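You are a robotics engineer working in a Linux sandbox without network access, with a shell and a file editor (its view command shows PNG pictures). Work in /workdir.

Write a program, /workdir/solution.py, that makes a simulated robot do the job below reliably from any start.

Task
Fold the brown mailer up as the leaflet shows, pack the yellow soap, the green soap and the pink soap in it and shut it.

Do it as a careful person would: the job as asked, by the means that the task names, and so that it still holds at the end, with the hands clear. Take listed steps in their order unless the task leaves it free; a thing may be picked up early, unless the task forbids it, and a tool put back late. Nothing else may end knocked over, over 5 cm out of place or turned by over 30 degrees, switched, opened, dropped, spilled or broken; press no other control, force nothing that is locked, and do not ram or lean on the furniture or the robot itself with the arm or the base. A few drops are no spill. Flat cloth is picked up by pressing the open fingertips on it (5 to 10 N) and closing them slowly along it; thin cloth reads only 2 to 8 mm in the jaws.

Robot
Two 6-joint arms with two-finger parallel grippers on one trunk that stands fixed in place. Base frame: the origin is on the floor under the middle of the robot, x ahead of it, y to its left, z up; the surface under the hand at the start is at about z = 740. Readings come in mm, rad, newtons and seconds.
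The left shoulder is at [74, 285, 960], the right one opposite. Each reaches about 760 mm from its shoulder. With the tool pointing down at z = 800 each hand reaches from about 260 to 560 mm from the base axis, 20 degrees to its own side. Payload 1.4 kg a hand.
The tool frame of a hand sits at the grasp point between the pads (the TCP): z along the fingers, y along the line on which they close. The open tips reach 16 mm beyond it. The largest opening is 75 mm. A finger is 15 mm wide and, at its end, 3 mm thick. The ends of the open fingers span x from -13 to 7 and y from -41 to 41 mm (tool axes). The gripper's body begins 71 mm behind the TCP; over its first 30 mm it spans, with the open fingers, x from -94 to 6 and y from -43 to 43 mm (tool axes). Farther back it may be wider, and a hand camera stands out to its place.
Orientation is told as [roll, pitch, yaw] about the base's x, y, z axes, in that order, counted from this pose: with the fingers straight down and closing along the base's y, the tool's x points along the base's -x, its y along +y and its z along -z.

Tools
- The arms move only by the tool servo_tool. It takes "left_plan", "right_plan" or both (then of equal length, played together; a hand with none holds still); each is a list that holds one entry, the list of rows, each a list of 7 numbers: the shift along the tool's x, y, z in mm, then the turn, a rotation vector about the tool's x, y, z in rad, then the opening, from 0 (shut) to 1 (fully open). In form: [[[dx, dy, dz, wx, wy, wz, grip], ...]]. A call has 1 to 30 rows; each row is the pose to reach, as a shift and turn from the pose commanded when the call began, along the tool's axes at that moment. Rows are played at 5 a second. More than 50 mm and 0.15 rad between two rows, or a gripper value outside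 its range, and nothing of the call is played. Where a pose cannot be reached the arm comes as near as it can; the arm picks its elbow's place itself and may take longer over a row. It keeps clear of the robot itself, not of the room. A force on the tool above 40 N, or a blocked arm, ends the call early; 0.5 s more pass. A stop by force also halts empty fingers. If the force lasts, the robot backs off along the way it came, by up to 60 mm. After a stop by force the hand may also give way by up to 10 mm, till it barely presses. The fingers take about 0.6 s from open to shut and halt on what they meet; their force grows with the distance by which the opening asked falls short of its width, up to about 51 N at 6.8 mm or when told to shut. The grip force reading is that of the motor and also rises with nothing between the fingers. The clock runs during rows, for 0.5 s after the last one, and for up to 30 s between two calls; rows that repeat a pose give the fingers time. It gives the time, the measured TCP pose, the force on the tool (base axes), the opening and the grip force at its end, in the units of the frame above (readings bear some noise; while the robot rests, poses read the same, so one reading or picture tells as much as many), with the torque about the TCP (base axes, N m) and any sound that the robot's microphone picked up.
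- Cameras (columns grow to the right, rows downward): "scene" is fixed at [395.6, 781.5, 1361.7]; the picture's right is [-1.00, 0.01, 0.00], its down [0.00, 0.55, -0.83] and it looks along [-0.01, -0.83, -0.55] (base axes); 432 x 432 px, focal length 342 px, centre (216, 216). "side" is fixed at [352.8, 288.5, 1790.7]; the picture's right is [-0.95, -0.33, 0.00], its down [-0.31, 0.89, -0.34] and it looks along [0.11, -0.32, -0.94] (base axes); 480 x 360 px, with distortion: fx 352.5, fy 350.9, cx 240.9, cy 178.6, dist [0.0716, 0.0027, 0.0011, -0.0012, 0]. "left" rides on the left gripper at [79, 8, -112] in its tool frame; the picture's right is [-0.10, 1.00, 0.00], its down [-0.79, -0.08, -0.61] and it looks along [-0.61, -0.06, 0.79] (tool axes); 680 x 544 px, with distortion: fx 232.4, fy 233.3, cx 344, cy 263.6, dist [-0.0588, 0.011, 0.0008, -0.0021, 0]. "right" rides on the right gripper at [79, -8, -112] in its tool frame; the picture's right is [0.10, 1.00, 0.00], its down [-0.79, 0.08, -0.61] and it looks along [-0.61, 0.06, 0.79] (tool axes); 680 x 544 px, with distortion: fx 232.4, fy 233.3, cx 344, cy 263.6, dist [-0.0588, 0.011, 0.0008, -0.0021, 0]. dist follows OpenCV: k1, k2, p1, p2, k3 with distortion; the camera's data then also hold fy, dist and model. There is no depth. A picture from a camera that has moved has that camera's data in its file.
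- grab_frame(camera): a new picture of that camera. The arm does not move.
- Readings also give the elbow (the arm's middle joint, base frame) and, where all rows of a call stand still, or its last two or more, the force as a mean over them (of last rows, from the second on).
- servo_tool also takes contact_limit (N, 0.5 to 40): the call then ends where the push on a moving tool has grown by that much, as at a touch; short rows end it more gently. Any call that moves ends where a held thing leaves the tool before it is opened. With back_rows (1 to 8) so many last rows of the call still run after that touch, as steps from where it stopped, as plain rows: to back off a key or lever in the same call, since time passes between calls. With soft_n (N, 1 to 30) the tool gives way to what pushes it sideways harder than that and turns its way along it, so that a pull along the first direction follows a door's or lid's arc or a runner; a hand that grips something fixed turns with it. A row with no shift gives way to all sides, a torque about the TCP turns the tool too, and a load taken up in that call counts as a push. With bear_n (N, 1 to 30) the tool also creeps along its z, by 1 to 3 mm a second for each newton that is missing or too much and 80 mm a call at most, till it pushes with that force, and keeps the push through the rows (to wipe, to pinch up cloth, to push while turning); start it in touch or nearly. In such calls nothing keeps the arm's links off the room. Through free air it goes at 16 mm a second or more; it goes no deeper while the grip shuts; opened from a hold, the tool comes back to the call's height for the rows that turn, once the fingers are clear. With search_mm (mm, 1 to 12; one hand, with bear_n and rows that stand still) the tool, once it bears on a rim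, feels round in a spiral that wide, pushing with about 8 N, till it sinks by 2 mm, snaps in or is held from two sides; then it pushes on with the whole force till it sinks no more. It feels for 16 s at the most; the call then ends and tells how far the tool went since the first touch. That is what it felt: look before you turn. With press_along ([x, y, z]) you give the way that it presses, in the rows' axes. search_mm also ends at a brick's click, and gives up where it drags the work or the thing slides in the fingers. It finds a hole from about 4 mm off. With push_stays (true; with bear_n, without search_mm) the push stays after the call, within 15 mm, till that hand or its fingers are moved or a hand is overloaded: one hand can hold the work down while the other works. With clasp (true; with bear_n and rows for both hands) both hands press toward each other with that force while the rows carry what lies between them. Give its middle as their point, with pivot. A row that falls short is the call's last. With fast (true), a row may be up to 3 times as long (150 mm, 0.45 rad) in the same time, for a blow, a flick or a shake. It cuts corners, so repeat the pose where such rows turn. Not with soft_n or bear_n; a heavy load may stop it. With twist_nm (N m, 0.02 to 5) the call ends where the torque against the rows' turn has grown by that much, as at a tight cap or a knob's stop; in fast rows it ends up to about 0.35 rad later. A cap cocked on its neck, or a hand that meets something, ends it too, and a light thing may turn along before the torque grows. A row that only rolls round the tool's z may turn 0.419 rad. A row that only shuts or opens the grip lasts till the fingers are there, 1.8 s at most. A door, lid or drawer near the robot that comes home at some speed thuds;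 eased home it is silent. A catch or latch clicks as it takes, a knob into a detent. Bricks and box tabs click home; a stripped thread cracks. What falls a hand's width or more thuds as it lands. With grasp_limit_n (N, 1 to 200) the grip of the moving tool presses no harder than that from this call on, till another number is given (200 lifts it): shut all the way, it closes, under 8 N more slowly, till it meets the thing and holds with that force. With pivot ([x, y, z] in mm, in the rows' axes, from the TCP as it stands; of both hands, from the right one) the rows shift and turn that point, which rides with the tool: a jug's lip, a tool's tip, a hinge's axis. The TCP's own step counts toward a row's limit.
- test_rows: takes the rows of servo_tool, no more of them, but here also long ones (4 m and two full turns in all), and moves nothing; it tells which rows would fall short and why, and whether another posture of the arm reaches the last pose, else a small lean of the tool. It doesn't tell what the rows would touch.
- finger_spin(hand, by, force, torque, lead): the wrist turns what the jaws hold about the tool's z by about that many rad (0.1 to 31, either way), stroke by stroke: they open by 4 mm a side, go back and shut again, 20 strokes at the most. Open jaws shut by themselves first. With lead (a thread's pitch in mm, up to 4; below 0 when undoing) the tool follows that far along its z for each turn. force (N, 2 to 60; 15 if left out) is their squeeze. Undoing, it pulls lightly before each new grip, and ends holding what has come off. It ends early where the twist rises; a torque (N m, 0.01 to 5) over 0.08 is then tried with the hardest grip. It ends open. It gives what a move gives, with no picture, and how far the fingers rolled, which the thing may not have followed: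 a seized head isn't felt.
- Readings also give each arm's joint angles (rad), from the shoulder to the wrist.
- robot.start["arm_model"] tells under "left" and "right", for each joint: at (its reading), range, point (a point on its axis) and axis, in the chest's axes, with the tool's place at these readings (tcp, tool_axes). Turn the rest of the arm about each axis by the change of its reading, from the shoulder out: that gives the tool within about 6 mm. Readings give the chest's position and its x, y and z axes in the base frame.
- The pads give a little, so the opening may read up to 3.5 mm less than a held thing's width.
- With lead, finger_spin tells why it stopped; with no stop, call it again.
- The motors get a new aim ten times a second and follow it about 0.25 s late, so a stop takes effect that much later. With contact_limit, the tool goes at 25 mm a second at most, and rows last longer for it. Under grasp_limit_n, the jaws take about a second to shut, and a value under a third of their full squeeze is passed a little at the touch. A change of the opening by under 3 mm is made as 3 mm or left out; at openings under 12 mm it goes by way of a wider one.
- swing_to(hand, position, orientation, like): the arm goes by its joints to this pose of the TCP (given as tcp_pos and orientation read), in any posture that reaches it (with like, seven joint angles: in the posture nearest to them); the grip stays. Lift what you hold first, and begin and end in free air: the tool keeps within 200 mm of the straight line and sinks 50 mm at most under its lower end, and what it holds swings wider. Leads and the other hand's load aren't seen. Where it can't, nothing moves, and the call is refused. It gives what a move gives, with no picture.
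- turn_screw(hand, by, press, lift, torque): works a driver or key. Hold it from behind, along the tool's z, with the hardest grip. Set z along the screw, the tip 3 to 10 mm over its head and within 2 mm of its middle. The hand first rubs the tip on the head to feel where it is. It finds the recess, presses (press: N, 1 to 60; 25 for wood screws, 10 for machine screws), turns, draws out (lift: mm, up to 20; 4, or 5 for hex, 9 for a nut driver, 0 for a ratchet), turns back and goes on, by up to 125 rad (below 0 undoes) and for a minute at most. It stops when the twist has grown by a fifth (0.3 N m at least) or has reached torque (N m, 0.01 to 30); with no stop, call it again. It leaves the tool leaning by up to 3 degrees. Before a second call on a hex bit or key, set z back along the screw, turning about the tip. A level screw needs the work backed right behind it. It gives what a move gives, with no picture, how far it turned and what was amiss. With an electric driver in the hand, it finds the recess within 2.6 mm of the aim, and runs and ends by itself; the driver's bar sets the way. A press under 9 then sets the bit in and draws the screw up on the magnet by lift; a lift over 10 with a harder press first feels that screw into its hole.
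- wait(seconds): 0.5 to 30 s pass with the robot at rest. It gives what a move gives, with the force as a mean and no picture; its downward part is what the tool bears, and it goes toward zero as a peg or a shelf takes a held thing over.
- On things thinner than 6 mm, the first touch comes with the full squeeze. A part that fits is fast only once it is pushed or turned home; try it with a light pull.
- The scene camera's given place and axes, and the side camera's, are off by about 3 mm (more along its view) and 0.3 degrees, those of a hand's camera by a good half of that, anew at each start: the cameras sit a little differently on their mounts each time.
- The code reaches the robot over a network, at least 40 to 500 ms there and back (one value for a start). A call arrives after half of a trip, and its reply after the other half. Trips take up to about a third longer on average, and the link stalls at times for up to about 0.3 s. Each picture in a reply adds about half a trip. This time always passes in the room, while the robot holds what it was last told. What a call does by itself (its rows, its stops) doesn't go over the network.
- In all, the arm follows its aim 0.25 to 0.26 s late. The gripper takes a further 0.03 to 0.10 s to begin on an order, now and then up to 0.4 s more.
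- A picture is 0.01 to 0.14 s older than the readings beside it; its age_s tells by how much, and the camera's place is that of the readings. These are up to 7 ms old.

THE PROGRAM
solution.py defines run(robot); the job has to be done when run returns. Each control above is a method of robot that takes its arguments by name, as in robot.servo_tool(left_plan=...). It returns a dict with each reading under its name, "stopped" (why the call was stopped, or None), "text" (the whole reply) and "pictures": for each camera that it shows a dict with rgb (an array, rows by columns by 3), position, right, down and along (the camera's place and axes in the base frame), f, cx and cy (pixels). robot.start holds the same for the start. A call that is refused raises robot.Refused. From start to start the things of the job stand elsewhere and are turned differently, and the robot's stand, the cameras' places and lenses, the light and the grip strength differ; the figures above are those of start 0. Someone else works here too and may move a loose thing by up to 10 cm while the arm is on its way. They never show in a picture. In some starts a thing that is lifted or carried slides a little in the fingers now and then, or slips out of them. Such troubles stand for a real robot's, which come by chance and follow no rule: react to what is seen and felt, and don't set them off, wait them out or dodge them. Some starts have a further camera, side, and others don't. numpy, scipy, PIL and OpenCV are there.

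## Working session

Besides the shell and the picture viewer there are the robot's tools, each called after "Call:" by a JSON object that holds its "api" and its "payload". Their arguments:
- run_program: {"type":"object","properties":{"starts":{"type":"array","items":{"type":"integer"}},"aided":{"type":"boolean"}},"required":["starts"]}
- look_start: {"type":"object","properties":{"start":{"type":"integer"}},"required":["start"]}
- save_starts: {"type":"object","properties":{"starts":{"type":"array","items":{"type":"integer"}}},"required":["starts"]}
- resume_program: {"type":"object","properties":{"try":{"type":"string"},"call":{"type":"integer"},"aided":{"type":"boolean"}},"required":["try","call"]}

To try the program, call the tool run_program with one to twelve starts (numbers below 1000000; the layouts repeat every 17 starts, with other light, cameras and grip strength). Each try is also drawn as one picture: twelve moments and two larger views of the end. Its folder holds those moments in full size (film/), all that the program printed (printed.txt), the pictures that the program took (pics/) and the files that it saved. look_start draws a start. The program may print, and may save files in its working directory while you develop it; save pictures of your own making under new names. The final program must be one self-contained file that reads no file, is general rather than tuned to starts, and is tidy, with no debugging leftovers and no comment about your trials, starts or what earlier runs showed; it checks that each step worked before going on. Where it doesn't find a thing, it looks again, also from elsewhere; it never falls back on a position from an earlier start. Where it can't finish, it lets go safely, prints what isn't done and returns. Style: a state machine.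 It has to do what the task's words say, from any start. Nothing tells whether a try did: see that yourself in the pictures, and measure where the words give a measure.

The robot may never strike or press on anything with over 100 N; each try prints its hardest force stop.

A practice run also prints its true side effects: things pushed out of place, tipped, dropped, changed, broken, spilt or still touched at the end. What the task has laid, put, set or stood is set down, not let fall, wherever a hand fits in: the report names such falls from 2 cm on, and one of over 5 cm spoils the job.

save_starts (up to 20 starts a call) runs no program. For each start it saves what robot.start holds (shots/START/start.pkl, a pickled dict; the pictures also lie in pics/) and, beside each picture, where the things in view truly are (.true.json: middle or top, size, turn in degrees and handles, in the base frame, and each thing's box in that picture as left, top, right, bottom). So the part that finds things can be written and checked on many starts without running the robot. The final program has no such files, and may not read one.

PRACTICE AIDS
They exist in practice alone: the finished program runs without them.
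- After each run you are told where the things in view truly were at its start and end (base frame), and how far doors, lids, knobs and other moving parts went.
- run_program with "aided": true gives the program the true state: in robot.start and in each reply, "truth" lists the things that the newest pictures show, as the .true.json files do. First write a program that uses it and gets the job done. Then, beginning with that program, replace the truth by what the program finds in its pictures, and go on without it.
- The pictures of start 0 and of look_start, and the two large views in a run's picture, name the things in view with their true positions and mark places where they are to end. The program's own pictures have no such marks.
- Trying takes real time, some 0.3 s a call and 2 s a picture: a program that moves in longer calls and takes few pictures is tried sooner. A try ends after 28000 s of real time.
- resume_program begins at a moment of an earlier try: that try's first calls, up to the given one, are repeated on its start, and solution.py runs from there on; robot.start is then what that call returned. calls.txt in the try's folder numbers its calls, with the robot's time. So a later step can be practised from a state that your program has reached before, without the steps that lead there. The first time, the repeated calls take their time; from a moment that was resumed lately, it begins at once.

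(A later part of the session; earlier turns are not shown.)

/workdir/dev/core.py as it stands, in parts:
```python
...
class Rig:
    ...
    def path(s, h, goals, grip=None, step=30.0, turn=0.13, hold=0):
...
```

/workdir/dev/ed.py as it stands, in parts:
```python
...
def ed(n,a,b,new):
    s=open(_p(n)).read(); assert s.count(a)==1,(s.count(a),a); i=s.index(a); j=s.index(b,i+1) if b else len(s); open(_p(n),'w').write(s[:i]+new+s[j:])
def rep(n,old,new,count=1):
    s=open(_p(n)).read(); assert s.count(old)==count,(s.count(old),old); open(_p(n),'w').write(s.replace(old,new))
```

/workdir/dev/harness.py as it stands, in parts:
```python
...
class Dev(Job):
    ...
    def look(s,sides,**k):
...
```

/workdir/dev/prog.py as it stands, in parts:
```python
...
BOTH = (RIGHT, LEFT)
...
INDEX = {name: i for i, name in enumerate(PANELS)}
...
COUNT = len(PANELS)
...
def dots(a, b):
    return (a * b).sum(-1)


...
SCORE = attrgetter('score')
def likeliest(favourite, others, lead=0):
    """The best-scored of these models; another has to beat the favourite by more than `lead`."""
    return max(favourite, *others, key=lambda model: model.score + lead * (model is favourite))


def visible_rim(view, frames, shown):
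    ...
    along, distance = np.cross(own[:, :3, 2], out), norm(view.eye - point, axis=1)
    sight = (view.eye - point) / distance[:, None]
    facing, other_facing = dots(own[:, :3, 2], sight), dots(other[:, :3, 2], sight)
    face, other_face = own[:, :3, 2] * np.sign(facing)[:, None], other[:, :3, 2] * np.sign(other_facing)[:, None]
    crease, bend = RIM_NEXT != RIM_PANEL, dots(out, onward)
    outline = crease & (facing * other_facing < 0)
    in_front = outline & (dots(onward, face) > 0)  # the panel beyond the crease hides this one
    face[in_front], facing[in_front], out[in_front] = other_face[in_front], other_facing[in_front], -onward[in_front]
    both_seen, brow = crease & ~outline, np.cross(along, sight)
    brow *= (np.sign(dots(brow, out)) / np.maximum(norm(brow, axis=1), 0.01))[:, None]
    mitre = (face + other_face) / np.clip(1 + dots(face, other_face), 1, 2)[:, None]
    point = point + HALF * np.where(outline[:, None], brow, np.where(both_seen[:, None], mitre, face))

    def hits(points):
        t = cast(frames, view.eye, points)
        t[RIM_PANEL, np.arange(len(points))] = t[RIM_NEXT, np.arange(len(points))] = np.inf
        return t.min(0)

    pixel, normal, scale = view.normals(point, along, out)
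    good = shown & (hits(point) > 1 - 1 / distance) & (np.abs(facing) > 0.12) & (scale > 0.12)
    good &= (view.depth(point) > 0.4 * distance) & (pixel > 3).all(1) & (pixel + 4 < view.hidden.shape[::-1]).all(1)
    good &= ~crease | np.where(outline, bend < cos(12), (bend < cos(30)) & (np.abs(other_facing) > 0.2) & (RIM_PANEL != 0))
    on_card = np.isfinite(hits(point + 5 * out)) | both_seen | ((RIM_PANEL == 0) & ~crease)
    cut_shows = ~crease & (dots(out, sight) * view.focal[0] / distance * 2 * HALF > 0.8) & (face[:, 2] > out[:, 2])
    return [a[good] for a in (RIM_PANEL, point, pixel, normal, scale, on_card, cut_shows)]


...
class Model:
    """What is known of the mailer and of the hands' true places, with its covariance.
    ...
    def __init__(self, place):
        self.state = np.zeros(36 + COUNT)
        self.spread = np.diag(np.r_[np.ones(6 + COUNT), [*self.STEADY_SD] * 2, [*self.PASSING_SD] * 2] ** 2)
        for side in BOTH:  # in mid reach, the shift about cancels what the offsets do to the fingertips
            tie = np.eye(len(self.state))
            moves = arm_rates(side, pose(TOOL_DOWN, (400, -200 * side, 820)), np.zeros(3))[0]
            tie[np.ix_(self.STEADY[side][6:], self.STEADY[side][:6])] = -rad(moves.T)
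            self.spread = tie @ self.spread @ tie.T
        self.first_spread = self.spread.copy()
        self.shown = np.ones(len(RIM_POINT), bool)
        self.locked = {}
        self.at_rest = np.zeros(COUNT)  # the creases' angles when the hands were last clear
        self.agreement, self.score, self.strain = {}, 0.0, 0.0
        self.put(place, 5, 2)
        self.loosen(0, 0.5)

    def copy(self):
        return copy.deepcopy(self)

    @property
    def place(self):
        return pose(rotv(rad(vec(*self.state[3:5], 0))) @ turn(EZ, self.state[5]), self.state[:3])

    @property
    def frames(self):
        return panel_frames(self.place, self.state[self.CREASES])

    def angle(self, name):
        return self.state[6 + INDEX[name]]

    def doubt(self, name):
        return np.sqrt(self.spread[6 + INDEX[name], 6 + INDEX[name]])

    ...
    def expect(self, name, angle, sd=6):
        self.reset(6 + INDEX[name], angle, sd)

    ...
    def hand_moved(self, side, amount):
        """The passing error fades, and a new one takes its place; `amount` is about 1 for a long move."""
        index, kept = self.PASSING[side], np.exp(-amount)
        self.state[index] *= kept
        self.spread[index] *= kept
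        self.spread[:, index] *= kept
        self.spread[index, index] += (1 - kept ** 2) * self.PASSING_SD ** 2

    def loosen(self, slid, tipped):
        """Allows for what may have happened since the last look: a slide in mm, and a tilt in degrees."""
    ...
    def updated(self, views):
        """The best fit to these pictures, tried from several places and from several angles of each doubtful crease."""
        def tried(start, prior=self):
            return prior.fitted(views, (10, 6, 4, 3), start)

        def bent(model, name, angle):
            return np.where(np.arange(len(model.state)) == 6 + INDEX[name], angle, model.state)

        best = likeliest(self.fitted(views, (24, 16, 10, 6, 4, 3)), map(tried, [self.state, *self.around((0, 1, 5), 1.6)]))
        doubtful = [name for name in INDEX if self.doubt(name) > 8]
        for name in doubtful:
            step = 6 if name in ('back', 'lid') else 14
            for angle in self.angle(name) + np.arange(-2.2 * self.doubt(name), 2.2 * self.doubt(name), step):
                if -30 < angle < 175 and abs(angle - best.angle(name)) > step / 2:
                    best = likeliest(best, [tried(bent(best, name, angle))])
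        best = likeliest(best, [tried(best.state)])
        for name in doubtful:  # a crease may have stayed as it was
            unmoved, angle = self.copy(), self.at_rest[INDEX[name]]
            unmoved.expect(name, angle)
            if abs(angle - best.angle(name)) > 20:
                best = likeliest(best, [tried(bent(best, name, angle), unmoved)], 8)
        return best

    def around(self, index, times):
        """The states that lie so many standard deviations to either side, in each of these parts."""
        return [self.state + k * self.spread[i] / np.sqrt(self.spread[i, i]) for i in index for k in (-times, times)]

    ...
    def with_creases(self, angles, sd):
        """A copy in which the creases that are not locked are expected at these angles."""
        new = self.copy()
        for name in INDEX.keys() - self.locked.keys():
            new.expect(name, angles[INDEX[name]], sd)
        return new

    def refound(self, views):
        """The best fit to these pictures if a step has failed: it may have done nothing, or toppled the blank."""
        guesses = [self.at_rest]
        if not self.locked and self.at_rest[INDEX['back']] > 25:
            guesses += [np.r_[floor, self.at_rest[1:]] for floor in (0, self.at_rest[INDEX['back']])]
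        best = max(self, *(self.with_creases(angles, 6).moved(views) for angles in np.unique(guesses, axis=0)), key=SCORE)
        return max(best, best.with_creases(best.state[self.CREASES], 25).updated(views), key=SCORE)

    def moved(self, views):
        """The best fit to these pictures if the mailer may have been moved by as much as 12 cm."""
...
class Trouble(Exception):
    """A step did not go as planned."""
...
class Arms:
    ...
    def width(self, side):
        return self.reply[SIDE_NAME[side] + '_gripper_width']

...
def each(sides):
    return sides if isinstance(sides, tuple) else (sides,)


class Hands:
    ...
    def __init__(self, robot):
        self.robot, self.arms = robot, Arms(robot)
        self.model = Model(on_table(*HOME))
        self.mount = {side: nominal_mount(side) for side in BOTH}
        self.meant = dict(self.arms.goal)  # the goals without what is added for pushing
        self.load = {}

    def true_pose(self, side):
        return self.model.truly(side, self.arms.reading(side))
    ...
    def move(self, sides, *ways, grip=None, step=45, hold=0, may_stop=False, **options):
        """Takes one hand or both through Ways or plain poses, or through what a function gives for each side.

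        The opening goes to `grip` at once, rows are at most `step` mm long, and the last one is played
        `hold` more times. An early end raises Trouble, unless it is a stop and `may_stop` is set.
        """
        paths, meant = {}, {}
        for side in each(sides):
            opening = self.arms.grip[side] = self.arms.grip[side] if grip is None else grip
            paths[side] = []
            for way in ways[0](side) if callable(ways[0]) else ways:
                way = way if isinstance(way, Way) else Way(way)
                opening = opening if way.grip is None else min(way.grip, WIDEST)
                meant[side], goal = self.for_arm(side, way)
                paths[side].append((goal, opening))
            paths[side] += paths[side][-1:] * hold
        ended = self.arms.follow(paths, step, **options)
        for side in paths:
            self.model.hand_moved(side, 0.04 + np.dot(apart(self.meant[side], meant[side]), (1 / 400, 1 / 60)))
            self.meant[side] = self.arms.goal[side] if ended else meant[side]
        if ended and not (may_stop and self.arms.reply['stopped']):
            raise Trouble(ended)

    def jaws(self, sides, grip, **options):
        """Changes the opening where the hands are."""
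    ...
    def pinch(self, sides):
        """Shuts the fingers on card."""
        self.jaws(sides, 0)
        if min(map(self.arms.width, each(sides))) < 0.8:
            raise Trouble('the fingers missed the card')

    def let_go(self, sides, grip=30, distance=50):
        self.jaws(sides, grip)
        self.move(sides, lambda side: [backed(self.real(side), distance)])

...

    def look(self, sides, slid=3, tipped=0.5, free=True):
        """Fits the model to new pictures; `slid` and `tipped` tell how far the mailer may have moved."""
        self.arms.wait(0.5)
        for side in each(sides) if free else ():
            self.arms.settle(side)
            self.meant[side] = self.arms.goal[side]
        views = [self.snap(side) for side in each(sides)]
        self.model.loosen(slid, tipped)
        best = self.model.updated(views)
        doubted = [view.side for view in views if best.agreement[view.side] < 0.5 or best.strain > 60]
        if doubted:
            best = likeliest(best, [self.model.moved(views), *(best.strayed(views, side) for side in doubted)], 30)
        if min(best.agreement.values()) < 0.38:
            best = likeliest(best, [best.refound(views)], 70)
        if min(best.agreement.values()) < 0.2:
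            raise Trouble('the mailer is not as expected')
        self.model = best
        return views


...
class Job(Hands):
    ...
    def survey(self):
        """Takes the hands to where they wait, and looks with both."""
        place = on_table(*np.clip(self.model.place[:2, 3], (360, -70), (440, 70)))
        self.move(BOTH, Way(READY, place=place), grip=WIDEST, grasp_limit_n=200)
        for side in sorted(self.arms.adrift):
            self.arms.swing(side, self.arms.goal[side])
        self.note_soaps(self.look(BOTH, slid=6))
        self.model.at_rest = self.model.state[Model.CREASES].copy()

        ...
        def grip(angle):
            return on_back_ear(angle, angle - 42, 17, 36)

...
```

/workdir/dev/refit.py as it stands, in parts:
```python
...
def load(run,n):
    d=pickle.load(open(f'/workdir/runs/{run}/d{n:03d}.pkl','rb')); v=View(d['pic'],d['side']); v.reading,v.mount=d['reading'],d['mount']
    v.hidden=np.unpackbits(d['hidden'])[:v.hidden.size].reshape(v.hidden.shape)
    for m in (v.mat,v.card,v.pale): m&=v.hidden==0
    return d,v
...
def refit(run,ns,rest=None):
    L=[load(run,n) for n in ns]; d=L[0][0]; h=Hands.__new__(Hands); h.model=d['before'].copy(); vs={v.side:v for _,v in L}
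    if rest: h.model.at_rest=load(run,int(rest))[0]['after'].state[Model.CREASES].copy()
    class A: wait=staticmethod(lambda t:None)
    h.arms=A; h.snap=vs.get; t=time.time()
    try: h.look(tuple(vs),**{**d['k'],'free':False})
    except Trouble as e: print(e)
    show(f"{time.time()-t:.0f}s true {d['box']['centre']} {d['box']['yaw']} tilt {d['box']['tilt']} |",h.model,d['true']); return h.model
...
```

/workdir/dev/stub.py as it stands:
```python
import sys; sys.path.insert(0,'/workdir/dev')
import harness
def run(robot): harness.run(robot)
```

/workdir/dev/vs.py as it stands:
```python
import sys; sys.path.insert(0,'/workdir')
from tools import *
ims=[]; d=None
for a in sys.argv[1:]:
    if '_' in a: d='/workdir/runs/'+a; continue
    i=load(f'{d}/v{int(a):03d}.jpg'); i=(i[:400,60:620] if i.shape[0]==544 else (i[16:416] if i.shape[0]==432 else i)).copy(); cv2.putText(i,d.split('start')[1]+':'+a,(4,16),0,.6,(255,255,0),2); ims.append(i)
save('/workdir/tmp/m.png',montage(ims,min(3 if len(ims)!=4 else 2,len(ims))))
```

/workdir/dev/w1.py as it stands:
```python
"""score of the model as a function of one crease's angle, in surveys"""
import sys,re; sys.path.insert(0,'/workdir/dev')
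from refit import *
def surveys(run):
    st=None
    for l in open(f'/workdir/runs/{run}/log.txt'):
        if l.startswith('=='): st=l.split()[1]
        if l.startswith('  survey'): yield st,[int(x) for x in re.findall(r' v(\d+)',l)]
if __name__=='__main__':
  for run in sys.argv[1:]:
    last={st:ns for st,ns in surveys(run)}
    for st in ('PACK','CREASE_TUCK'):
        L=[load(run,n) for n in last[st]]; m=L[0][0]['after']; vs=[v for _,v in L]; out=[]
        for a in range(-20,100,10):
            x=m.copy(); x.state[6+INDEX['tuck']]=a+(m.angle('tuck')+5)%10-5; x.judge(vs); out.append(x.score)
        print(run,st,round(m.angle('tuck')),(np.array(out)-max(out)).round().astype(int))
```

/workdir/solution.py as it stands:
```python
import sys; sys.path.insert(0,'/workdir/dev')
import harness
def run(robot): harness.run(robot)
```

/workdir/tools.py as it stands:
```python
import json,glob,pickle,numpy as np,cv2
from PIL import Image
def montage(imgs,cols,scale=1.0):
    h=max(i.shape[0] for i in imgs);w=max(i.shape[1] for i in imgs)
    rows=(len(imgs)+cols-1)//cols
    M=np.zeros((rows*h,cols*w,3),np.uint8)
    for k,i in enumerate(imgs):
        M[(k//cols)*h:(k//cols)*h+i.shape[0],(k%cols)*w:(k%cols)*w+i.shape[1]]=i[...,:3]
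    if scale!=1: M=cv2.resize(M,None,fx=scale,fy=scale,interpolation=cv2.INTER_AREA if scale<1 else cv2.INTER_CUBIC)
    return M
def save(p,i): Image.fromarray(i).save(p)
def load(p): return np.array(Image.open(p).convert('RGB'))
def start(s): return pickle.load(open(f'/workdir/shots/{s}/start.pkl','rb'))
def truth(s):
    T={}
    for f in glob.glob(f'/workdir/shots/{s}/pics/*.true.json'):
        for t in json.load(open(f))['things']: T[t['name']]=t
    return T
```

```bash
cd /workdir && cat dev/w2.py dev/w4.py dev/refit.py dev/ed.py; ls runs | tail -30
```

```text
import sys; sys.path.insert(0,'/workdir/dev')
from w1 import *
run,st=sys.argv[1:3]; ns=[int(st),int(st)+1] if st.isdigit() else {s:n for s,n in surveys(run)}[st]; L=[load(run,n) for n in ns]; m=L[0][0]['after']; ims=[]
for a in map(float,sys.argv[4:]):
    x=m.copy(); x.state[6+INDEX[eval(sys.argv[3])]]=a; row=[]
    for _,v in L:
        x.aim(v); im=np.clip(v.colour,0,255).astype(np.uint8); im[v.hidden>0]//=2; im=cv2.resize(im,None,fx=3,fy=3,interpolation=cv2.INTER_CUBIC); e=find_edges(v,x.frames,x.shown,3); g=(e.weight*(abs(e.offset)<=1.5)).max(1,initial=0)
        for p,w in zip(e.pixel,g): cv2.circle(im,tuple((p*3+1).round().astype(int).tolist()),2,(int(255*min(1,2-2*w)),int(255*min(1,2*w)),0),-1)
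        c=e.pixel.mean(0).astype(int)*3; row.append(im[max(0,c[1]-290):max(0,c[1]-290)+620,max(0,c[0]-400):max(0,c[0]-400)+800]); print(a,round(g.sum()),len(g),cover(v,x.frames))
    ims.append(np.hstack(row))
Image.fromarray(np.vstack(ims)).save('/workdir/tmp/m.png')
"""refits every look of some runs with the current code and lists where it differs from the truth"""
import sys,re; sys.path.insert(0,'/workdir/dev')
from refit import *
from multiprocessing import Pool
def one(run):
    out=[]; E=[]
    for l in open(f'/workdir/runs/{run}/log.txt'):
        if not re.match(r'  \w+ +v\d+',l): continue
        ns=[int(x) for x in re.findall(r' v(\d+)',l)]; L=[load(run,n) for n in ns]; d=L[0][0]; h=Hands.__new__(Hands); h.model=d['before'].copy(); vs={v.side:v for _,v in L}
        class A: wait=staticmethod(lambda t:None)
        h.arms=A; h.snap=vs.get
        try: h.look(tuple(vs),**{**d['k'],'free':False})
        except Trouble as e: out.append(f'v{ns[0]} {e}'); continue
        m,o=h.model,d['after']
        for n,t in d['true'].items():
            if n not in m.locked:
                E.append((abs(o.angle(n)-t),abs(m.angle(n)-t)))
                if abs(E[-1][0]-E[-1][1])>6: out.append(f'v{ns[0]} {short(n)}={t:.0f} old{o.angle(n):.0f} new{m.angle(n):.0f}')
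    return run,np.mean(E,0).round(3).tolist(),out
if __name__=='__main__':
    for r in Pool(2).map(one,sys.argv[1:]): print(*r)
"""refit.py RUN n [n2]: runs Hands.look's fit again on saved views"""
import sys,pickle; sys.path.insert(0,'/workdir/dev')
from harness import *
def load(run,n):
    d=pickle.load(open(f'/workdir/runs/{run}/d{n:03d}.pkl','rb')); v=View(d['pic'],d['side']); v.reading,v.mount=d['reading'],d['mount']
    v.hidden=np.unpackbits(d['hidden'])[:v.hidden.size].reshape(v.hidden.shape)
    for m in (v.mat,v.card,v.pale): m&=v.hidden==0
    return d,v
def show(t,x,true={}): print(t,x.state[:6],[round(float(v),2) for v in x.agreement.values()],round(x.score),round(x.strain),*[f'{short(n)}={true.get(n,0):.0f}~{x.angle(n):.0f}' for n in INDEX if (n in true or n=='floor') and abs(x.angle(n)-true.get(n,0))>6])
def refit(run,ns,rest=None):
    L=[load(run,n) for n in ns]; d=L[0][0]; h=Hands.__new__(Hands); h.model=d['before'].copy(); vs={v.side:v for _,v in L}
    if rest: h.model.at_rest=load(run,int(rest))[0]['after'].state[Model.CREASES].copy()
    class A: wait=staticmethod(lambda t:None)
    h.arms=A; h.snap=vs.get; t=time.time()
    try: h.look(tuple(vs),**{**d['k'],'free':False})
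    except Trouble as e: print(e)
    show(f"{time.time()-t:.0f}s true {d['box']['centre']} {d['box']['yaw']} tilt {d['box']['tilt']} |",h.model,d['true']); return h.model
if __name__=='__main__':
    for a in sys.argv[2:]: refit(sys.argv[1],list(map(int,a.split('@')[0].split(','))),*a.split('@')[1:])
"""ed(part, start_marker, end_marker, new) replaces from start_marker up to (not including) end_marker; rep(part, old, new)."""
import glob
def _p(n): return glob.glob(f'/workdir/src/p{n}_*.py')[0]
def ed(n,a,b,new):
    s=open(_p(n)).read(); assert s.count(a)==1,(s.count(a),a); i=s.index(a); j=s.index(b,i+1) if b else len(s); open(_p(n),'w').write(s[:i]+new+s[j:])
def rep(n,old,new,count=1):
    s=open(_p(n)).read(); assert s.count(old)==count,(s.count(old),old); open(_p(n),'w').write(s.replace(old,new))
113_start16
113_start9
114_start16
115_start16
116_start0
116_start11
116_start12
116_start16
116_start4
116_start5
116_start6
116_start8
117_start1003
118_start1003
118_start1004
118_start1005
118_start1006
118_start1007
118_start1008
119_start1009
119_start1010
119_start1011
119_start1012
119_start1013
119_start1014
119_start1015
119_start1016
119_start1017
119_start1018
119_start1019
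```

```bash
cd /workdir && cat src/p2_mailer.py; cat build.sh; ls dev | tr '\n' ' '
```

```text
# ------------------------------------------------------------------------------- the mailer's model
# The mailer's frame has its origin in the middle of the floor panel, x to the right and y toward the lid.

HALF = 1.5  # half the card's thickness
WALL_Y = 51.5  # where the front and back walls are hinged
EAR_X = 95.0
LID_LENGTH = 99.3
WALL_HEIGHT = 63.3


def blank_panels():
    """Each panel of the flat blank: its parent, a point on its crease, the crease's axis and its outline.

    The floor's angle tells how far the half-folded blank has toppled backward.
    """
    def whole(half):
        return half + [(-x, y) for x, y in reversed(half)]

    tuck = [(83, 214.1), (83, 251), (81.3, 259.4), (76.6, 266.6), (69.4, 271.3), (61, 273)]
    front = [(95, -51.5), (95, -115.5), (12, -115.5), (10, -109), (5, -104.8)]
    ear = [(95, 55.5), (139, 55.5), (143.2, 60), (143.2, 97), (117.5, 111.5), (95, 112.8)]
    wing = [(86.5, 117.7), (95, 118.7), (103, 121.3), (112, 126.5), (122, 135), (132, 147), (141, 160),
            (141, 189.5), (86.5, 209)]
    panels = {'floor': (None, (0, 51.5), (-1, 0), whole([(98.3, -51.5), (98.3, 51.5)])),
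              'front': ('floor', (0, -51.5), (-1, 0), whole(front)),
              'back': ('floor', (0, 51.5), (1, 0), whole([(95, 51.5), (95, 114.8)])),
              'lid': ('back', (0, 114.8), (1, 0), whole([(86.5, 114.8), (86.5, 214.1)])),
              'tuck': ('lid', (0, 214.1), (1, 0), whole(tuck))}
    for side in (LEFT, RIGHT):
        strips = {'outer': [(98.3, 53.4), (161.3, 53.4)], 'top': [(161.3, 49.4), (168.1, 49.2)],
                  'inner': [(168.1, 49.2), (230.5, 46.6)]}
        flaps = [('front_ear', 'front', [(x, -y) for x, y in ear]), ('back_ear', 'back', ear), ('wing', 'lid', wing)]
        flaps += [(name, parent, strips[name] + [(x, -y) for x, y in reversed(strips[name])])
                  for name, parent in (('outer', 'floor'), ('top', ('outer', side)), ('inner', ('top', side)))]
        for name, parent, outline in flaps:
            panels[name, side] = (parent, (side * outline[0][0], 0), (0, -side), [(side * x, y) for x, y in outline])
    return panels


PANELS = blank_panels()
INDEX = {name: i for i, name in enumerate(PANELS)}
PARENT = [INDEX.get(panel[0], -1) for panel in PANELS.values()]
PIVOT = np.array([(*panel[1], 0) for panel in PANELS.values()], float)
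AXIS = np.array([(*panel[2], 0) for panel in PANELS.values()], float)
OUTLINE = [np.array([(x, y, 0) for x, y in panel[3]], float) for panel in PANELS.values()]
COUNT = len(PANELS)


def carried_by():
    """A table that tells whether crease j moves panel i."""
    table = np.eye(COUNT, dtype=bool)
    for i in range(1, COUNT):
        table[i] |= table[PARENT[i]]
    return table


def panel_atlas():
    """The panel's number at each half millimetre of the flat blank, and 255 beside it."""
    atlas = np.full((840, 1000), 255, np.uint8)
    for i, outline in enumerate(OUTLINE):
        cv2.fillPoly(atlas, [np.round((outline[:, :2] + (250, 130)) * 32).astype(np.int32)], i, shift=4)
    return atlas


MOVES, ATLAS = carried_by(), panel_atlas()


def panel_at(points):
    column = np.clip(np.round((points[..., 0] + 250) * 2), 0, 999).astype(int)
    row = np.clip(np.round((points[..., 1] + 130) * 2), 0, 839).astype(int)
    return ATLAS[row, column]


def rim_samples(step=4.0):
    """Points along the panels' rims: place, outward normal, panel, and the panel beyond (the same at a cut edge)."""
    rows = []
    for i, outline in enumerate(OUTLINE):
        for a, b in zip(outline, np.roll(outline, -1, 0)):
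            n = max(1, round(norm(b - a) / step))
            out = np.cross(unit(b - a), EZ)
            if panel_at((a + b) / 2 - out) != i:
                out = -out
            for t in (np.arange(n) + 0.5) / n:
                point = a + t * (b - a)
                j = int(panel_at(point + 1.2 * out))
                if j != PARENT[i]:
                    rows.append((*point, *out, i, j if j != 255 and PARENT[j] == i else i))
    for side in BOTH:  # the slots in the floor that take the tabs
        for y in (-7, -2.4, 2.4, 7):
            rows += [(side * 89.2, y, 0, side, 0, 0, 0, 0), (side * 94.2, y, 0, -side, 0, 0, 0, 0)]
    rows = np.array(rows)
    return rows[:, :3], rows[:, 3:6], rows[:, 6].astype(int), rows[:, 7].astype(int)


RIM_POINT, RIM_OUT, RIM_PANEL, RIM_NEXT = rim_samples()


def panel_frames(place, angles):
    """For each panel, the pose that takes it from the flat blank to where it is."""
    frames = [place @ about(PIVOT[0], AXIS[0], angles[0])]
    for i in range(1, COUNT):
        frames.append(frames[PARENT[i]] @ about(PIVOT[i], AXIS[i], angles[i]))
    return np.array(frames)


def cast(frames, eye, points):
    """Where each ray from the eye through a point meets each panel (1 at the point, inf for a miss)."""
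    R = frames[:, :3, :3]
    origin = np.einsum('kji,kj->ki', R, eye - frames[:, :3, 3])
    ray = (points - eye) @ R
    t = -origin[:, None, 2] / np.where(np.abs(ray[..., 2]) < 1e-9, 1e-9, ray[..., 2])
    hit = panel_at(origin[:, None] + t[..., None] * ray) == np.arange(COUNT)[:, None]
    return np.where(hit & (t > 0), t, np.inf)


def on_table(x, y, yaw=-90.0, z=TABLE + HALF):
    return pose(turn(EZ, yaw), (x, y, z))


#!/bin/bash
# joins the parts; "final" writes the self-contained solution.py, anything else keeps the development stub
cd /workdir; cat src/p[0-9]*.py > dev/prog.py
if [ "$1" = final ]; then cp dev/prog.py solution.py; else cp dev/stub.py solution.py; fi
__pycache__ clear.pkl core.py cp.py dbg.py dry.py dry2.py dry3.py ed.py errs.pkl exp.py exp2.py exp3.py exp4.py exp_home.py harness.py job.py lab.py last.sh lid.sh log.txt model.py o.sh ops.py opts.json outline.py pics.py plan.py prog.py refit.py see.py show.py st_a.pkl st_b.pkl st_c.pkl st_d.pkl st_e.pkl st_f.pkl st_g.pkl st_h.pkl st_i.pkl st_j.pkl st_k.pkl st_l.pkl st_m.pkl st_n.pkl st_o.pkl st_p.pkl st_q.pkl st_r.pkl st_s.pkl st_t.pkl st_u.pkl st_v.pkl stub.py sum.sh t1.py t10.py t11.py t12.py t13.py t14.py t15.py t16.py t17.py t18.py t19.py t2.py t20.py t21.py t22.py t23.py t3.py t4.py t5.py t6.py t7.py t8.py t9.py track.py u1.py u10.py u11.py u12.py u13.py u14.py u15.py u16.py u2.py u3.py u4.py u5.py u6.py u7.py u8.py u9.py vs.py w1.py w2.py w3.py w4.py w5.py zoom.py 
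```

```bash
cd /workdir && grep -n "WINGS_IN" runs/119_start1010/log.txt | cut -c1-260 | head; cat dev/harness.py | head -120
```

```text
81:== WINGS_IN [] call 375 t=599
"""Development wrapper: logs, dumps and resumes."""
import sys,os,pickle,json,time,traceback; sys.path[:0]=['/workdir/dev']
import numpy as np, prog
from prog import *
from PIL import Image
np.set_printoptions(precision=1,suppress=True,linewidth=200)
TN={'front wall':'front','back wall':'back','lid':'lid','tuck flap':'tuck'}
for s_,k_ in (('left',-1),('right',1)):
    for a_,b_ in (('front ear','front_ear'),('back ear','back_ear'),('lid wing','wing'),('outer wall','outer'),('wall top','top'),('inner wall','inner')): TN[s_+' '+a_]=(b_,k_)
def short(k): return k if isinstance(k,str) else {'front_ear':'fe','back_ear':'be','wing':'w','outer':'o','top':'t','inner':'i'}[k[0]]+'LR'[k[1]>0]
def log(*a):
    with open('log.txt','a') as f: print(*a,file=f)
def overlay(v,m):
    m.aim(v); im=np.clip(v.colour,0,255).astype(np.uint8); e=find_edges(v,m.frames,m.shown,3)
    for p,g in zip(e.pixel,(e.weight*(abs(e.offset)<=1.5)).max(1,initial=0)): im[int(round(p[1])),int(round(p[0]))]=(0,255,0) if g>.3 else (255,0,0)
    return im
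class Spy:
    def __init__(s,robot): s.r=robot; s.start=robot.start; s.Refused=robot.Refused; s.n=0; s.truth={}; s.true={}
    def __getattr__(s,name):
        def f(**k):
            s.n+=1; r=getattr(s.r,name)(**k)
            if 'truth' in r:
                s.truth={t['name'].replace('brown mailer ',''):t for t in r['truth']}
                s.true={TN[n]:t['now'] for n,t in s.truth.items() if n in TN}
            for line in r['text'].split('\n'):
                if not line.startswith(('stops so','left_','right_','time_s','chest','taken','left joints allow','right joints allow')) or 'short' in line: log('     >',s.n,line[:190])
            return r
        return f
class Dev(Job):
    nv=0; opts={}
    def ts(s,all=False):
        R=s.robot; m=R.truth.get('brown mailer'); out=''
        if m: out=f"box({m['centre'][0]:.0f},{m['centre'][1]:.0f},{m['yaw']:.0f})"+(f" tilt{m['tilt']}" if m['tilt'] else '')
        for n in INDEX:
            e=s.model.angle(n); t=R.true.get(n)
            if n=='floor': out+=f' floor~{e:.0f}'*int(abs(e)>1); continue
            if t is None:
                if not R.true and abs(e)>3 and n not in s.model.locked: out+=f' {short(n)}~{e:.0f}'
            elif abs(e-t)>(7 if n in s.model.locked else 4): out+=f' {short(n)}={t:.0f}~{e:.0f}'
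            elif n not in s.model.locked and abs(t)>3 and (all or abs(t-s.told.get(n,0))>3): out+=f' {short(n)}={t:.0f}'
            if t is not None: s.told[n]=t
        return out
    def snap(s,side):
        pic=s.picture(SIDE_NAME[side]); v=s.view_of(pic,side); v.pic=pic; s.shots.append(v); return v
    def look(s,sides,**k):
        s.shots=[]; before=s.model.copy(); goal=dict(s.arms.goal)
        try: return super().look(sides,**k)
        finally:
            m=s.model; txt=''
            for v in s.shots:
                Image.fromarray(overlay(v,m)).save(f'v{s.nv:03d}.jpg',quality=92); h=v.side
                pickle.dump(dict(pic=v.pic,side=h,reading=v.reading,mount=v.mount,hidden=np.packbits(v.hidden),before=before,after=m,k=k,true=s.robot.true,box=s.robot.truth.get('brown mailer')),open(f'd{s.nv:03d}.pkl','wb'))
                jump=np.linalg.norm(apply(inv(m.place)@m.truly(h,v.reading),TIP)-apply(inv(before.place)@before.truly(h,v.reading),TIP))
                txt+=f" v{s.nv} {'LR'[h>0]}{apply(s.real(h),TIP).round().astype(int)} lag{np.linalg.norm(v.reading[:3,3]-goal[h][:3,3]):.0f} jump{jump:.0f}"; s.nv+=1
            log(f'  {sys._getframe(1).f_code.co_name[:14]}',txt,'ag'+'/'.join(f'{a*100:.0f}' for a in m.agreement.values())+f' st{m.strain:.0f}',s.ts(sys._getframe(1).f_code.co_name=='survey'))
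    def move(s,sides,*w,**k):
        try: return super().move(sides,*w,**k)
        finally:
            if s.state in s.opts.get('trace',()):
                h=each(sides)[0]; v=s.snap(h); Image.fromarray(np.clip(v.colour,0,255).astype(np.uint8)).save(f'v{s.nv:03d}.jpg',quality=92); s.nv+=1; F=lambda h:(s.model.place[:3,:3].T@s.arms.reply[SIDE_NAME[h]+'_wrist_force']*(h,1,1)).round().astype(int)
                log(f'     L{sys._getframe(1).f_lineno} v{s.nv-1}',*[f"{'LR'[h>0]}{apply(s.real(h),TIP).round().astype(int)} F{F(h)} w{s.arms.width(h):.0f}" for h in each(sides)],s.truestr())
    def jaws(s,h,g,**k):
        super().jaws(h,g,**k)
        if g==0: open('widths.txt','a').write(f"{s.state} {[s.arms.width(x) for x in each(h)]}\n")
    def rise(s,h,*a):
        if s.state in('BACK_EAR','PRESS_HOME'): open('widths.txt','a').write(f'EMPTY {min(s.arms.width(x) for x in each(h))}\n')
        super().rise(h,*a)
    def truestr(s):
        R=s.robot; m=R.truth.get('brown mailer'); out=f"box({m['centre'][0]:.0f},{m['centre'][1]:.0f},{m['yaw']:.0f})"+(f" tilt{m['tilt']}" if m['tilt'] else '') if m else ''
        for n,t in R.true.items():
            if abs(t-s.told.get(n,0))>2: out+=f' {short(n)}={t:.0f}'; s.told[n]=t
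        return out
    def carry_out(s,state,subject):
        d={k:v for k,v in s.__dict__.items() if k not in ('robot','shots')}; R=s.robot; s.arms.robot=None; s.tries[(state,*subject)]-=1
        pickle.dump(d,open(f's{R.n:03d}.pkl','wb')); s.arms.robot=R; s.tries[(state,*subject)]+=1; s.state=state.name
        log(f"== {state.name} {subject} call {R.n} t={s.arms.reply['time_s']:.0f}")
        if state.name in s.opts.get('stop',()) or sum(s.tries.values())>s.n0+s.opts.get('steps',999): raise SystemExit
        super().carry_out(state,subject)
    def note_trouble(s,state,trouble):
        log('  !! TROUBLE',repr(sys.exc_info()[1]),[f.lineno for f in traceback.extract_tb(sys.exc_info()[2])][1:3])
        if s.opts.get('halt'): Image.fromarray(s.picture('scene')['rgb']).save(f'v{s.nv:03d}.jpg'); s.shots=[]; log('  ',s.truestr()); raise SystemExit
        super().note_trouble(state,trouble)
def run(robot):
    opts=json.load(open('/workdir/dev/opts.json')); R=Spy(robot); job=Dev.__new__(Dev); job.told={}; job.shots=[]; job.state=''
    if 'resume' in opts:
        job.__dict__.update(pickle.load(open(opts['resume'],'rb'))); job.robot=job.arms.robot=R; R.n=int(opts['resume'][-7:-4]); job.nv=0; job.told={}
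        R.start=dict(pictures=dict.fromkeys(job.cams))
    else: job.__init__(R); job.cams=list(robot.start['pictures'])
    if not hasattr(job.model,'at_rest'): job.model.at_rest=job.model.state[Model.CREASES].copy()
    if 'resume' in opts: job.tries=Counter(); job.troubled=getattr(job,'troubled',False)
    spot=prog.spot_soap
    def spy(view,name,place):
        g,f=spot(view,name,place); t=R.truth.get(name+' soap'); d=norm(g[:2,3]-t['centre'][:2]) if t else 999; who=sys._getframe(2).f_code.co_name+sys._getframe(3).f_code.co_name
        if (d>60 and f>.75) or (d<60 and f<.85 and ('see_soap' in who or in_mailer(place,g[:3,3]))): log(f'  ~ {name[0]}{f*100:.0f} off{d:.0f}'+('in' if in_mailer(place,g[:3,3]) else ''))
        return g,f
    prog.spot_soap=spy
    job.opts=opts; job.n0=sum(job.tries.values())
    try:
        if 'exp' in opts: __import__(opts['exp']).go(job)
        else: job.run(); log('END',job.decide())
    except SystemExit: log('stopped')
    except Exception: log(traceback.format_exc())
```

```bash
cd /workdir && cat > /tmp/e1.py <<'E'
import sys; sys.path.insert(0,'/workdir/dev')
from ed import *
rep(3,"""    both_seen, brow = crease & ~outline, np.cross(along, sight)
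""","""    edge_on = ~crease & (np.abs(facing) < 0.12) & (dots(out, sight) > 0.3)  # only the cut shows
    out[edge_on] = face[edge_on] = -face[edge_on]
    both_seen, brow = crease & ~outline, np.cross(along, sight)
""")
rep(3,"(np.abs(facing) > 0.12) & (scale > 0.12)","(edge_on | (np.abs(facing) > 0.12)) & (scale > 0.12)")
rep(3,"cut_shows = ~crease & (dots","cut_shows = ~crease & ~edge_on & (dots")
E
python3 /tmp/e1.py && ./build.sh && export OMP_NUM_THREADS=1 && time python3 dev/w4.py 119_start1010 119_start1011 119_start1015 119_start1018 119_start1012 119_start1013
```

```text
119_start1010 [2.115, 2.016] ['v29 beL=72 old59 new72', 'v82 tuck=60 old43 new61', 'v84 tuck=60 old44 new58', 'v89 the mailer is not as expected', 'v92 the mailer is not as expected', 'v95 the mailer is not as expected', 'v98 the mailer is not as expected']
119_start1011 [1.174, 1.106] ['v21 beR=71 old64 new71', 'v94 tuck=119 old108 new121']
119_start1015 [0.943, 0.852] ['v18 beR=72 old58 new72', 'v25 beL=73 old65 new73', 'v82 tuck=61 old44 new61']
119_start1018 [0.961, 0.94] ['v17 beR=71 old64 new71', 'v23 beL=72 old65 new72']
119_start1012 [0.961, 0.93] []
119_start1013 [0.958, 0.905] ['v23 beL=71 old64 new71']
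real	2m48.468s
user	5m13.681s
sys	0m0.735s
```

```bash
cd /workdir && sed -n 81,120p runs/119_start1010/log.txt | cut -c1-230
```

```text
== WINGS_IN [] call 375 t=599
  put_wings_in  v82 R[106  36 152] lag2 jump1 v83 L[105  37 151] lag1 jump2 ag69/64 st3 box(385,12,-91) tuck=60~43
  put_wings_in  v84 R[ 72  35 152] lag2 jump1 v85 L[ 72  33 150] lag3 jump1 ag62/56 st2 box(385,12,-91) tuck=60~44 wL=92 wR=91
  put_wings_in  v86 R[-14 136 163] lag1 jump143 ag45 st18 box(407,59,-97) lid=24~19 tuck=84~55 wL=123~91 wR=84~93
  survey  v87 R[164 102 169] lag2 jump14 v88 L[155 104 171] lag0 jump19 ag32/32 st12 box(407,59,-97) lid=14~58 tuck=60~43 wL=70~91 wR=67~93
== TUCK_IN [] call 397 t=637
  put_tuck_in  v89 L[-2 75 78] lag1 jump0 ag32/32 st12 box(407,59,-97) lid=14~58 tuck=60~43 wR=67~93
  !! TROUBLE Trouble('the mailer is not as expected') [1915, 47]
== RECOVER [] call 401 t=657
  survey  v90 R[175 103 169] lag2 jump13 v91 L[147 104 172] lag1 jump13 ag33/32 st8 box(407,59,-97) lid=13~58 tuck=60~43 wL=69~91 wR=67~93
== TUCK_IN [] call 411 t=672
  put_tuck_in  v92 L[-3 74 80] lag1 jump0 ag33/32 st8 box(407,59,-97) lid=13~58 tuck=60~43 wR=67~93
  !! TROUBLE Trouble('the mailer is not as expected') [1915, 47]
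== RECOVER [] call 415 t=699
  survey  v93 R[168 103 170] lag1 jump7 v94 L[152 103 171] lag1 jump8 ag33/33 st7 box(407,59,-97) lid=13~59 tuck=60~43 wL=69~91 wR=67~93
== TUCK_IN [] call 425 t=716
  put_tuck_in  v95 L[-3 74 80] lag1 jump0 ag33/33 st7 box(407,59,-97) lid=13~59 tuck=60~43 wR=67~93
  !! TROUBLE Trouble('the mailer is not as expected') [1915, 47]
== RECOVER [] call 429 t=742
  survey  v96 R[170 102 169] lag1 jump9 v97 L[152 104 170] lag0 jump8 ag32/32 st5 box(408,59,-97) lid=13~57 tuck=60~43 wL=69~91 wR=67~93
== TUCK_IN [] call 439 t=760
  put_tuck_in  v98 L[-3 74 80] lag1 jump0 ag32/32 st5 box(408,59,-97) lid=13~57 tuck=60~43 wR=67~93
  !! TROUBLE Trouble('the mailer is not as expected') [1915, 47]
== RECOVER [] call 443 t=785
  survey  v99 R[169 102 168] lag2 jump7 v100 L[153 104 170] lag1 jump7 ag33/31 st6 box(408,59,-97) lid=13~56 tuck=60~43 wL=69~91 wR=67~93
END (<State.TUCK_IN: 'put_tuck_in'>,)
```

```bash
cd /workdir && grep -n -A14 "== SIDE_WALL" runs/119_start1009/log.txt | cut -c1-200 | head -48; python3 dev/vs.py 119_start1009 53 54 55 56
```

```text
44:== SIDE_WALL [1] call 181 t=332
45-  hold_back_wall  v53 L[97 61 72] lag2 jump2 ag79 st2 box(389,13,-91) front=84
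46-  hold_back_wall  v54 L[96 38 39] lag3 jump3 ag54 st4 box(389,11,-91) back=84 beL=90~94
47-  roll_side_wall  v55 R[248  -3  47] lag2 jump6 ag67 st2 box(389,11,-91)
48-  roll_side_wall  v56 R[163   4  86] lag3 jump9 ag66 st0 box(377,9,-90) back=50 feL=94~89
49-  roll_side_wall  v57 R[85 -4 59] lag1 jump6 ag51 st4 box(377,9,-91) oR=0~93 tR=0~61
50-  !! TROUBLE Trouble('the tabs did not click') [1699]
51-== RECOVER [] call 217 t=406
52-     > 222 left hand out of reach, approached as far as the arm can: row 1 (row 1: the arm would meet the robot's body; short by 6.0 mm and 0.0 rad)
53-     > 223 left hand out of reach, approached as far as the arm can: row 1 (row 1: the arm would meet the robot's body; short by 4.0 mm and 0.0 rad)
54-  survey  v58 R[157 -28 170] lag1 jump6 v59 L[164 -25 170] lag2 jump5 ag71/72 st29 box(376,10,-90) feL=94 beL=88 feR=89 beR=90 tR=0~-7 iR=0~16
55:== SIDE_WALL [1] call 228 t=418
56-  hold_back_wall  v60 L[95 58 73] lag2 jump2 ag76 st4 box(376,10,-90)
57-  hold_back_wall  v61 L[96 39 38] lag2 jump3 ag53 st2 box(386,13,-90) back=82
58-  roll_side_wall  v62 R[252  -2  44] lag4 jump5 ag67 st2 box(386,13,-90) tR=0~-8 iR=0~10
59-  roll_side_wall  v63 R[169 -15  84] lag2 jump7 ag53 st3 box(391,12,-89) oR=65 tR=6 iR=6
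60-  roll_side_wall  v64 R[ 83 -10  59] lag2 jump2 ag61 st2 box(391,13,-89) feR=93 beR=93 oR=91 tR=70 iR=11~16
61-     > 260 heard: click
62-  survey  v65 R[158 -26 172] lag0 jump3 v66 L[166 -26 171] lag3 jump4 ag69/71 st8 box(389,13,-90) tuck=-0~4 feL=94 beL=88
63:== SIDE_WALL [-1] call 266 t=489
64-  hold_side_wall  v67 R[ 95 -24  71] lag3 jump2 ag58 st4 box(389,13,-90)
65-  roll_side_wall  v68 L[251  -6  43] lag2 jump2 ag63 st3 box(389,12,-90)
66-  roll_side_wall  v69 L[167  -9  81] lag2 jump5 ag57 st3 box(388,16,-90) tilt1 oL=67 tL=6 iL=5
67-  roll_side_wall  v70 L[85 -9 61] lag3 jump4 ag58 st3 box(388,12,-90) oL=90 tL=70 iL=12
68-     > 288 stopped in row 2 (left hand): the held thing left the tool; the commanded pose is now the measured one
69-     > 290 heard: click
70-  survey  v71 R[164 -23 172] lag1 jump4 v72 L[159 -20 170] lag2 jump6 ag68/66 st6 box(386,12,-89)
71-== MOVE_SOAP ['green'] call 298 t=541
72-  ~ g85 off1
73-     > 315 stopped in row 4 (right hand): the force on the tool changed by as much as was asked; the commanded pose now lies on the row's line, as far along as the tool got
74-  survey  v73 R[158 -28 173] lag2 jump2 v74 L[161 -21 170] lag1 jump1 ag69/65 st2 box(386,12,-89) tuck=-0~6
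75-== PACK ['yellow'] call 324 t=584
76-  !! TROUBLE Trouble('the yellow soap lies elsewhere now') [1815, 1753]
77-== RECOVER [] call 327 t=591
```

View /workdir/tmp/m.png

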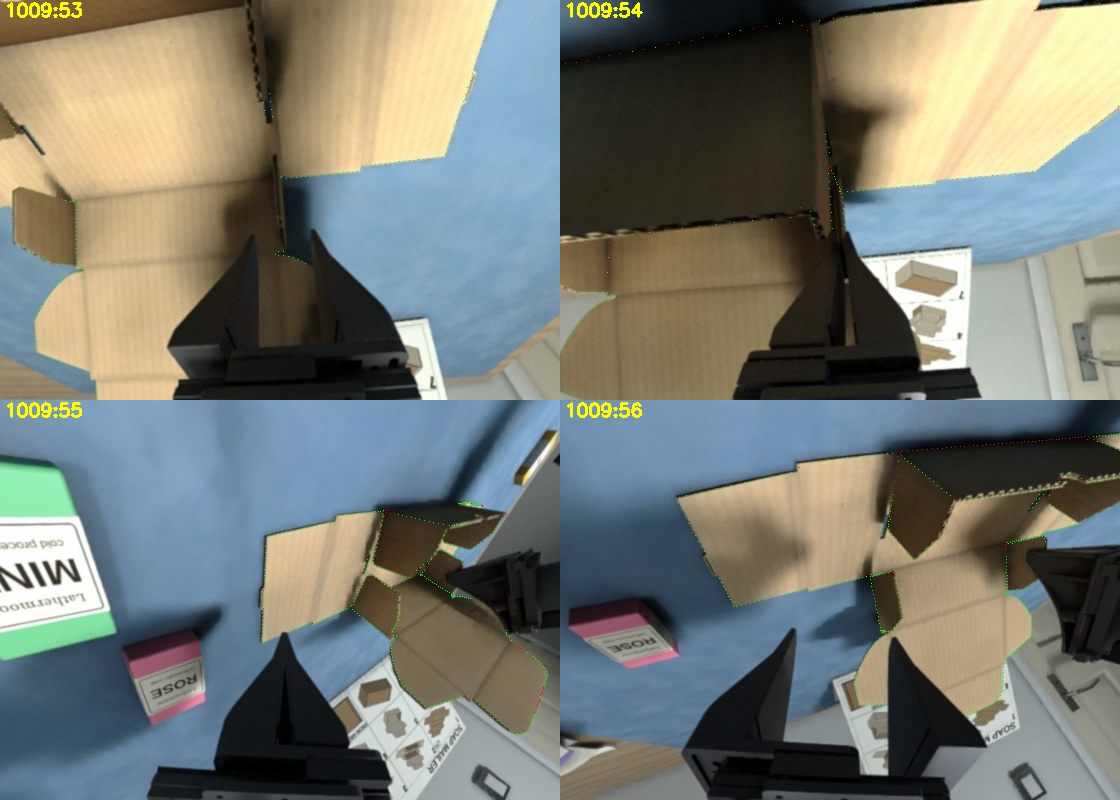

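```bash
cd /workdir && cat > /tmp/e2.py <<'E'
import sys; sys.path.insert(0,'/workdir/dev')
from ed import *
rep(3,"""        self.at_rest = np.zeros(COUNT)  # the creases' angles when the hands were last clear
""","")
rep(3,"""        self.loosen(0, 0.5)

    def copy(self):
        return copy.deepcopy(self)
""","""        self.loosen(0, 0.5)
        self.rest = self.state.copy(), self.spread.copy()

    def copy(self):
        return copy.deepcopy(self)

    def note_rest(self):
        \"\"\"Keeps what is known while the hands are clear, to go back to if the track is lost.\"\"\"
        self.rest = self.state.copy(), self.spread.copy()

    @property
    def at_rest(self):
        return self.rest[0][self.CREASES]
""")
ed(3,"        for name in doubtful:  # a crease may","    def around","""        bent_since = [name for name, i in INDEX.items()
                      if self.doubt(name) > 6.5 and abs(self.at_rest[i] - best.angle(name)) > 20]
        for names in bent_since and [bent_since, *([name] for name in bent_since[:-1] + bent_since[1:][-1:])]:
            unmoved, start = self.copy(), best.state.copy()  # creases may have stayed as they were
            for name in names:
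                unmoved.expect(name, self.at_rest[INDEX[name]])
                start[6 + INDEX[name]] = unmoved.angle(name)
            best = likeliest(best, [tried(start, unmoved)], 8)
        return best

""")
ed(3,"        guesses = [self.at_rest]","        return max(best, best.with_creases","""        old, guesses = self.copy(), [self.at_rest, self.state[self.CREASES]]
        old.state, old.spread = copy.deepcopy(self.rest)
        old.loosen(0, 0.5)
        for side in BOTH:
            old.hand_moved(side, 3)
        if not self.locked and self.at_rest[INDEX['back']] > 25:
            guesses += [np.r_[floor, self.at_rest[1:]] for floor in (0, self.at_rest[INDEX['back']])]
        best = max(self, *(old.with_creases(angles, 6).moved(views) for angles in np.unique(guesses, axis=0)), key=SCORE)
""")
rep(4,"""        self.load = {}
""","""        self.load = {}
        self.pinching = set()
""")
rep(4,"""            raise Trouble(ended)
""","""            raise Trouble(ended)
        self.check_pinches()
""")
ed(4,"        if min(map(self.arms.width, each(sides))) < 0.8:","    def let_go","""        self.pinching.update(each(sides))
        self.check_pinches()

    def check_pinches(self):
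        self.pinching = {side for side in self.pinching if self.arms.grip[side] == 0}
        if any(self.arms.width(side) < 0.8 for side in self.pinching):
            raise Trouble('the card is not in the fingers')

""")
rep(4,"def look(self, sides, slid=3, tipped=0.5, free=True):","def look(self, sides, slid=3, tipped=0.5, free=True, least=0.25):")
rep(4,"if min(best.agreement.values()) < 0.38:","if min(best.agreement.values()) < max(least, 0.38):")
rep(4,"if min(best.agreement.values()) < 0.2:","if min(best.agreement.values()) < least:")
rep(6,"self.model.at_rest = self.model.state[Model.CREASES].copy()","self.model.note_rest()")
E
python3 /tmp/e2.py; ./build.sh
python3 - <<'E'
import re
p='/workdir/dev/refit.py'; s=open(p).read()
s=s.replace("    return d,v\n","""    for m in (d['before'],d['after']):
        if 'rest' not in m.__dict__:
            st=m.state.copy(); st[Model.CREASES]=m.__dict__.get('at_rest',st[Model.CREASES]); m.rest=st,m.spread.copy()
    return d,v
""")
s=s.replace("if rest: h.model.at_rest=load(run,int(rest))[0]['after'].state[Model.CREASES].copy()","if rest: o=load(run,int(rest))[0]['after']; h.model.rest=o.state.copy(),o.spread.copy()")
s=s.replace("h.look(tuple(vs),**{**d['k'],'free':False})","h.look(tuple(vs),**{**d['k'],'free':False,**({'least':.45} if rest and len(ns)>1 else {})})")
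open(p,'w').write(s)
p='/workdir/dev/harness.py'; s=open(p).read()
s=s.replace("    if not hasattr(job.model,'at_rest'): job.model.at_rest=job.model.state[Model.CREASES].copy()\n","    if not hasattr(job.model,'rest'): job.model.note_rest()\n    job.__dict__.setdefault('pinching',set())\n")
open(p,'w').write(s)
E
export OMP_NUM_THREADS=1; (python3 dev/refit.py 119_start1010 86@80 87,88@80; python3 dev/refit.py 119_start1009 56 57) > /tmp/a.txt & (python3 dev/refit.py 113_start16 64,65@58;  python3 dev/refit.py 109_start11 89,90@82) > /tmp/b.txt; wait; cat /tmp/a.txt /tmp/b.txt
grep -h -o "^  [a-z_]* .*" runs/11[689]_*/log.txt | grep -v survey | python3 -c "
import sys,re,collections
d=collections.defaultdict(list)
for l in sys.stdin:
    j=[int(x) for x in re.findall(r'jump(\d+)',l)]
    if j: d[l.split()[0]].append(max(j))
for k,v in d.items(): print(k,len(v),sorted(v)[-5:])"
```

```text
3s true [407.0, 59.0, 741.0] -97.0 tilt 0 | [246.9  -9.6 741.5   0.2   0.2 -90.4] [0.45] 53 16 tuck=84~55 wL=123~91 wR=84~93
the mailer is not as expected
14s true [407.0, 59.0, 741.0] -97.0 tilt 0 | [246.9  -9.4 741.5   0.    0.  -90.4] [0.45] 52 18 lid=14~46 tuck=60~43 wL=70~91 wR=67~93
3s true [377.0, 9.0, 741.0] -90.0 tilt 0 | [380.3  13.3 741.7  -0.1   0.  -90.1] [0.42] 156 6 back=50~84
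1s true [377.0, 9.0, 741.0] -91.0 tilt 0 | [378.7  14.5 741.7  -0.2   0.1 -90.6] [0.67] 280 3
62s true [432.0, -66.0, 774.0] -83.0 tilt 38 | [421.1 -65.8 741.6   0.   -0.1 -81.8] [0.8, 0.83] 593 0 floor=0~38 tR=-1~7
18s true [431.0, 52.0, 741.0] -105.0 tilt 0 | [ 430.7   52.6  741.6    0.3   -0.1 -104.3] [0.72, 0.68] 387 1 tL=95~82 iL=85~98
find 25 [12, 12, 13, 13, 15]
centre 99 [39, 43, 49, 55, 55]
fold_back_ear 145 [4, 4, 4, 5, 5]
fold_flap 75 [4, 4, 4, 4, 4]
raise_back_wal 50 [6, 6, 7, 7, 7]
raise_front_wa 50 [6, 6, 7, 8, 9]
fold_front_ear 100 [4, 4, 4, 5, 5]
hold_back_wall 52 [3, 4, 4, 4, 4]
roll_side_wall 153 [10, 10, 10, 10, 13]
hold_side_wall 25 [3, 3, 3, 3, 4]
pack 75 [4, 4, 4, 5, 5]
crease_wings 25 [2, 2, 2, 2, 3]
crease_tuck 25 [5, 5, 5, 5, 6]
put_wings_in 75 [9, 10, 13, 13, 143]
put_tuck_in 170 [5, 5, 5, 6, 6]
press_home 24 [4, 4, 5, 5, 6]
```

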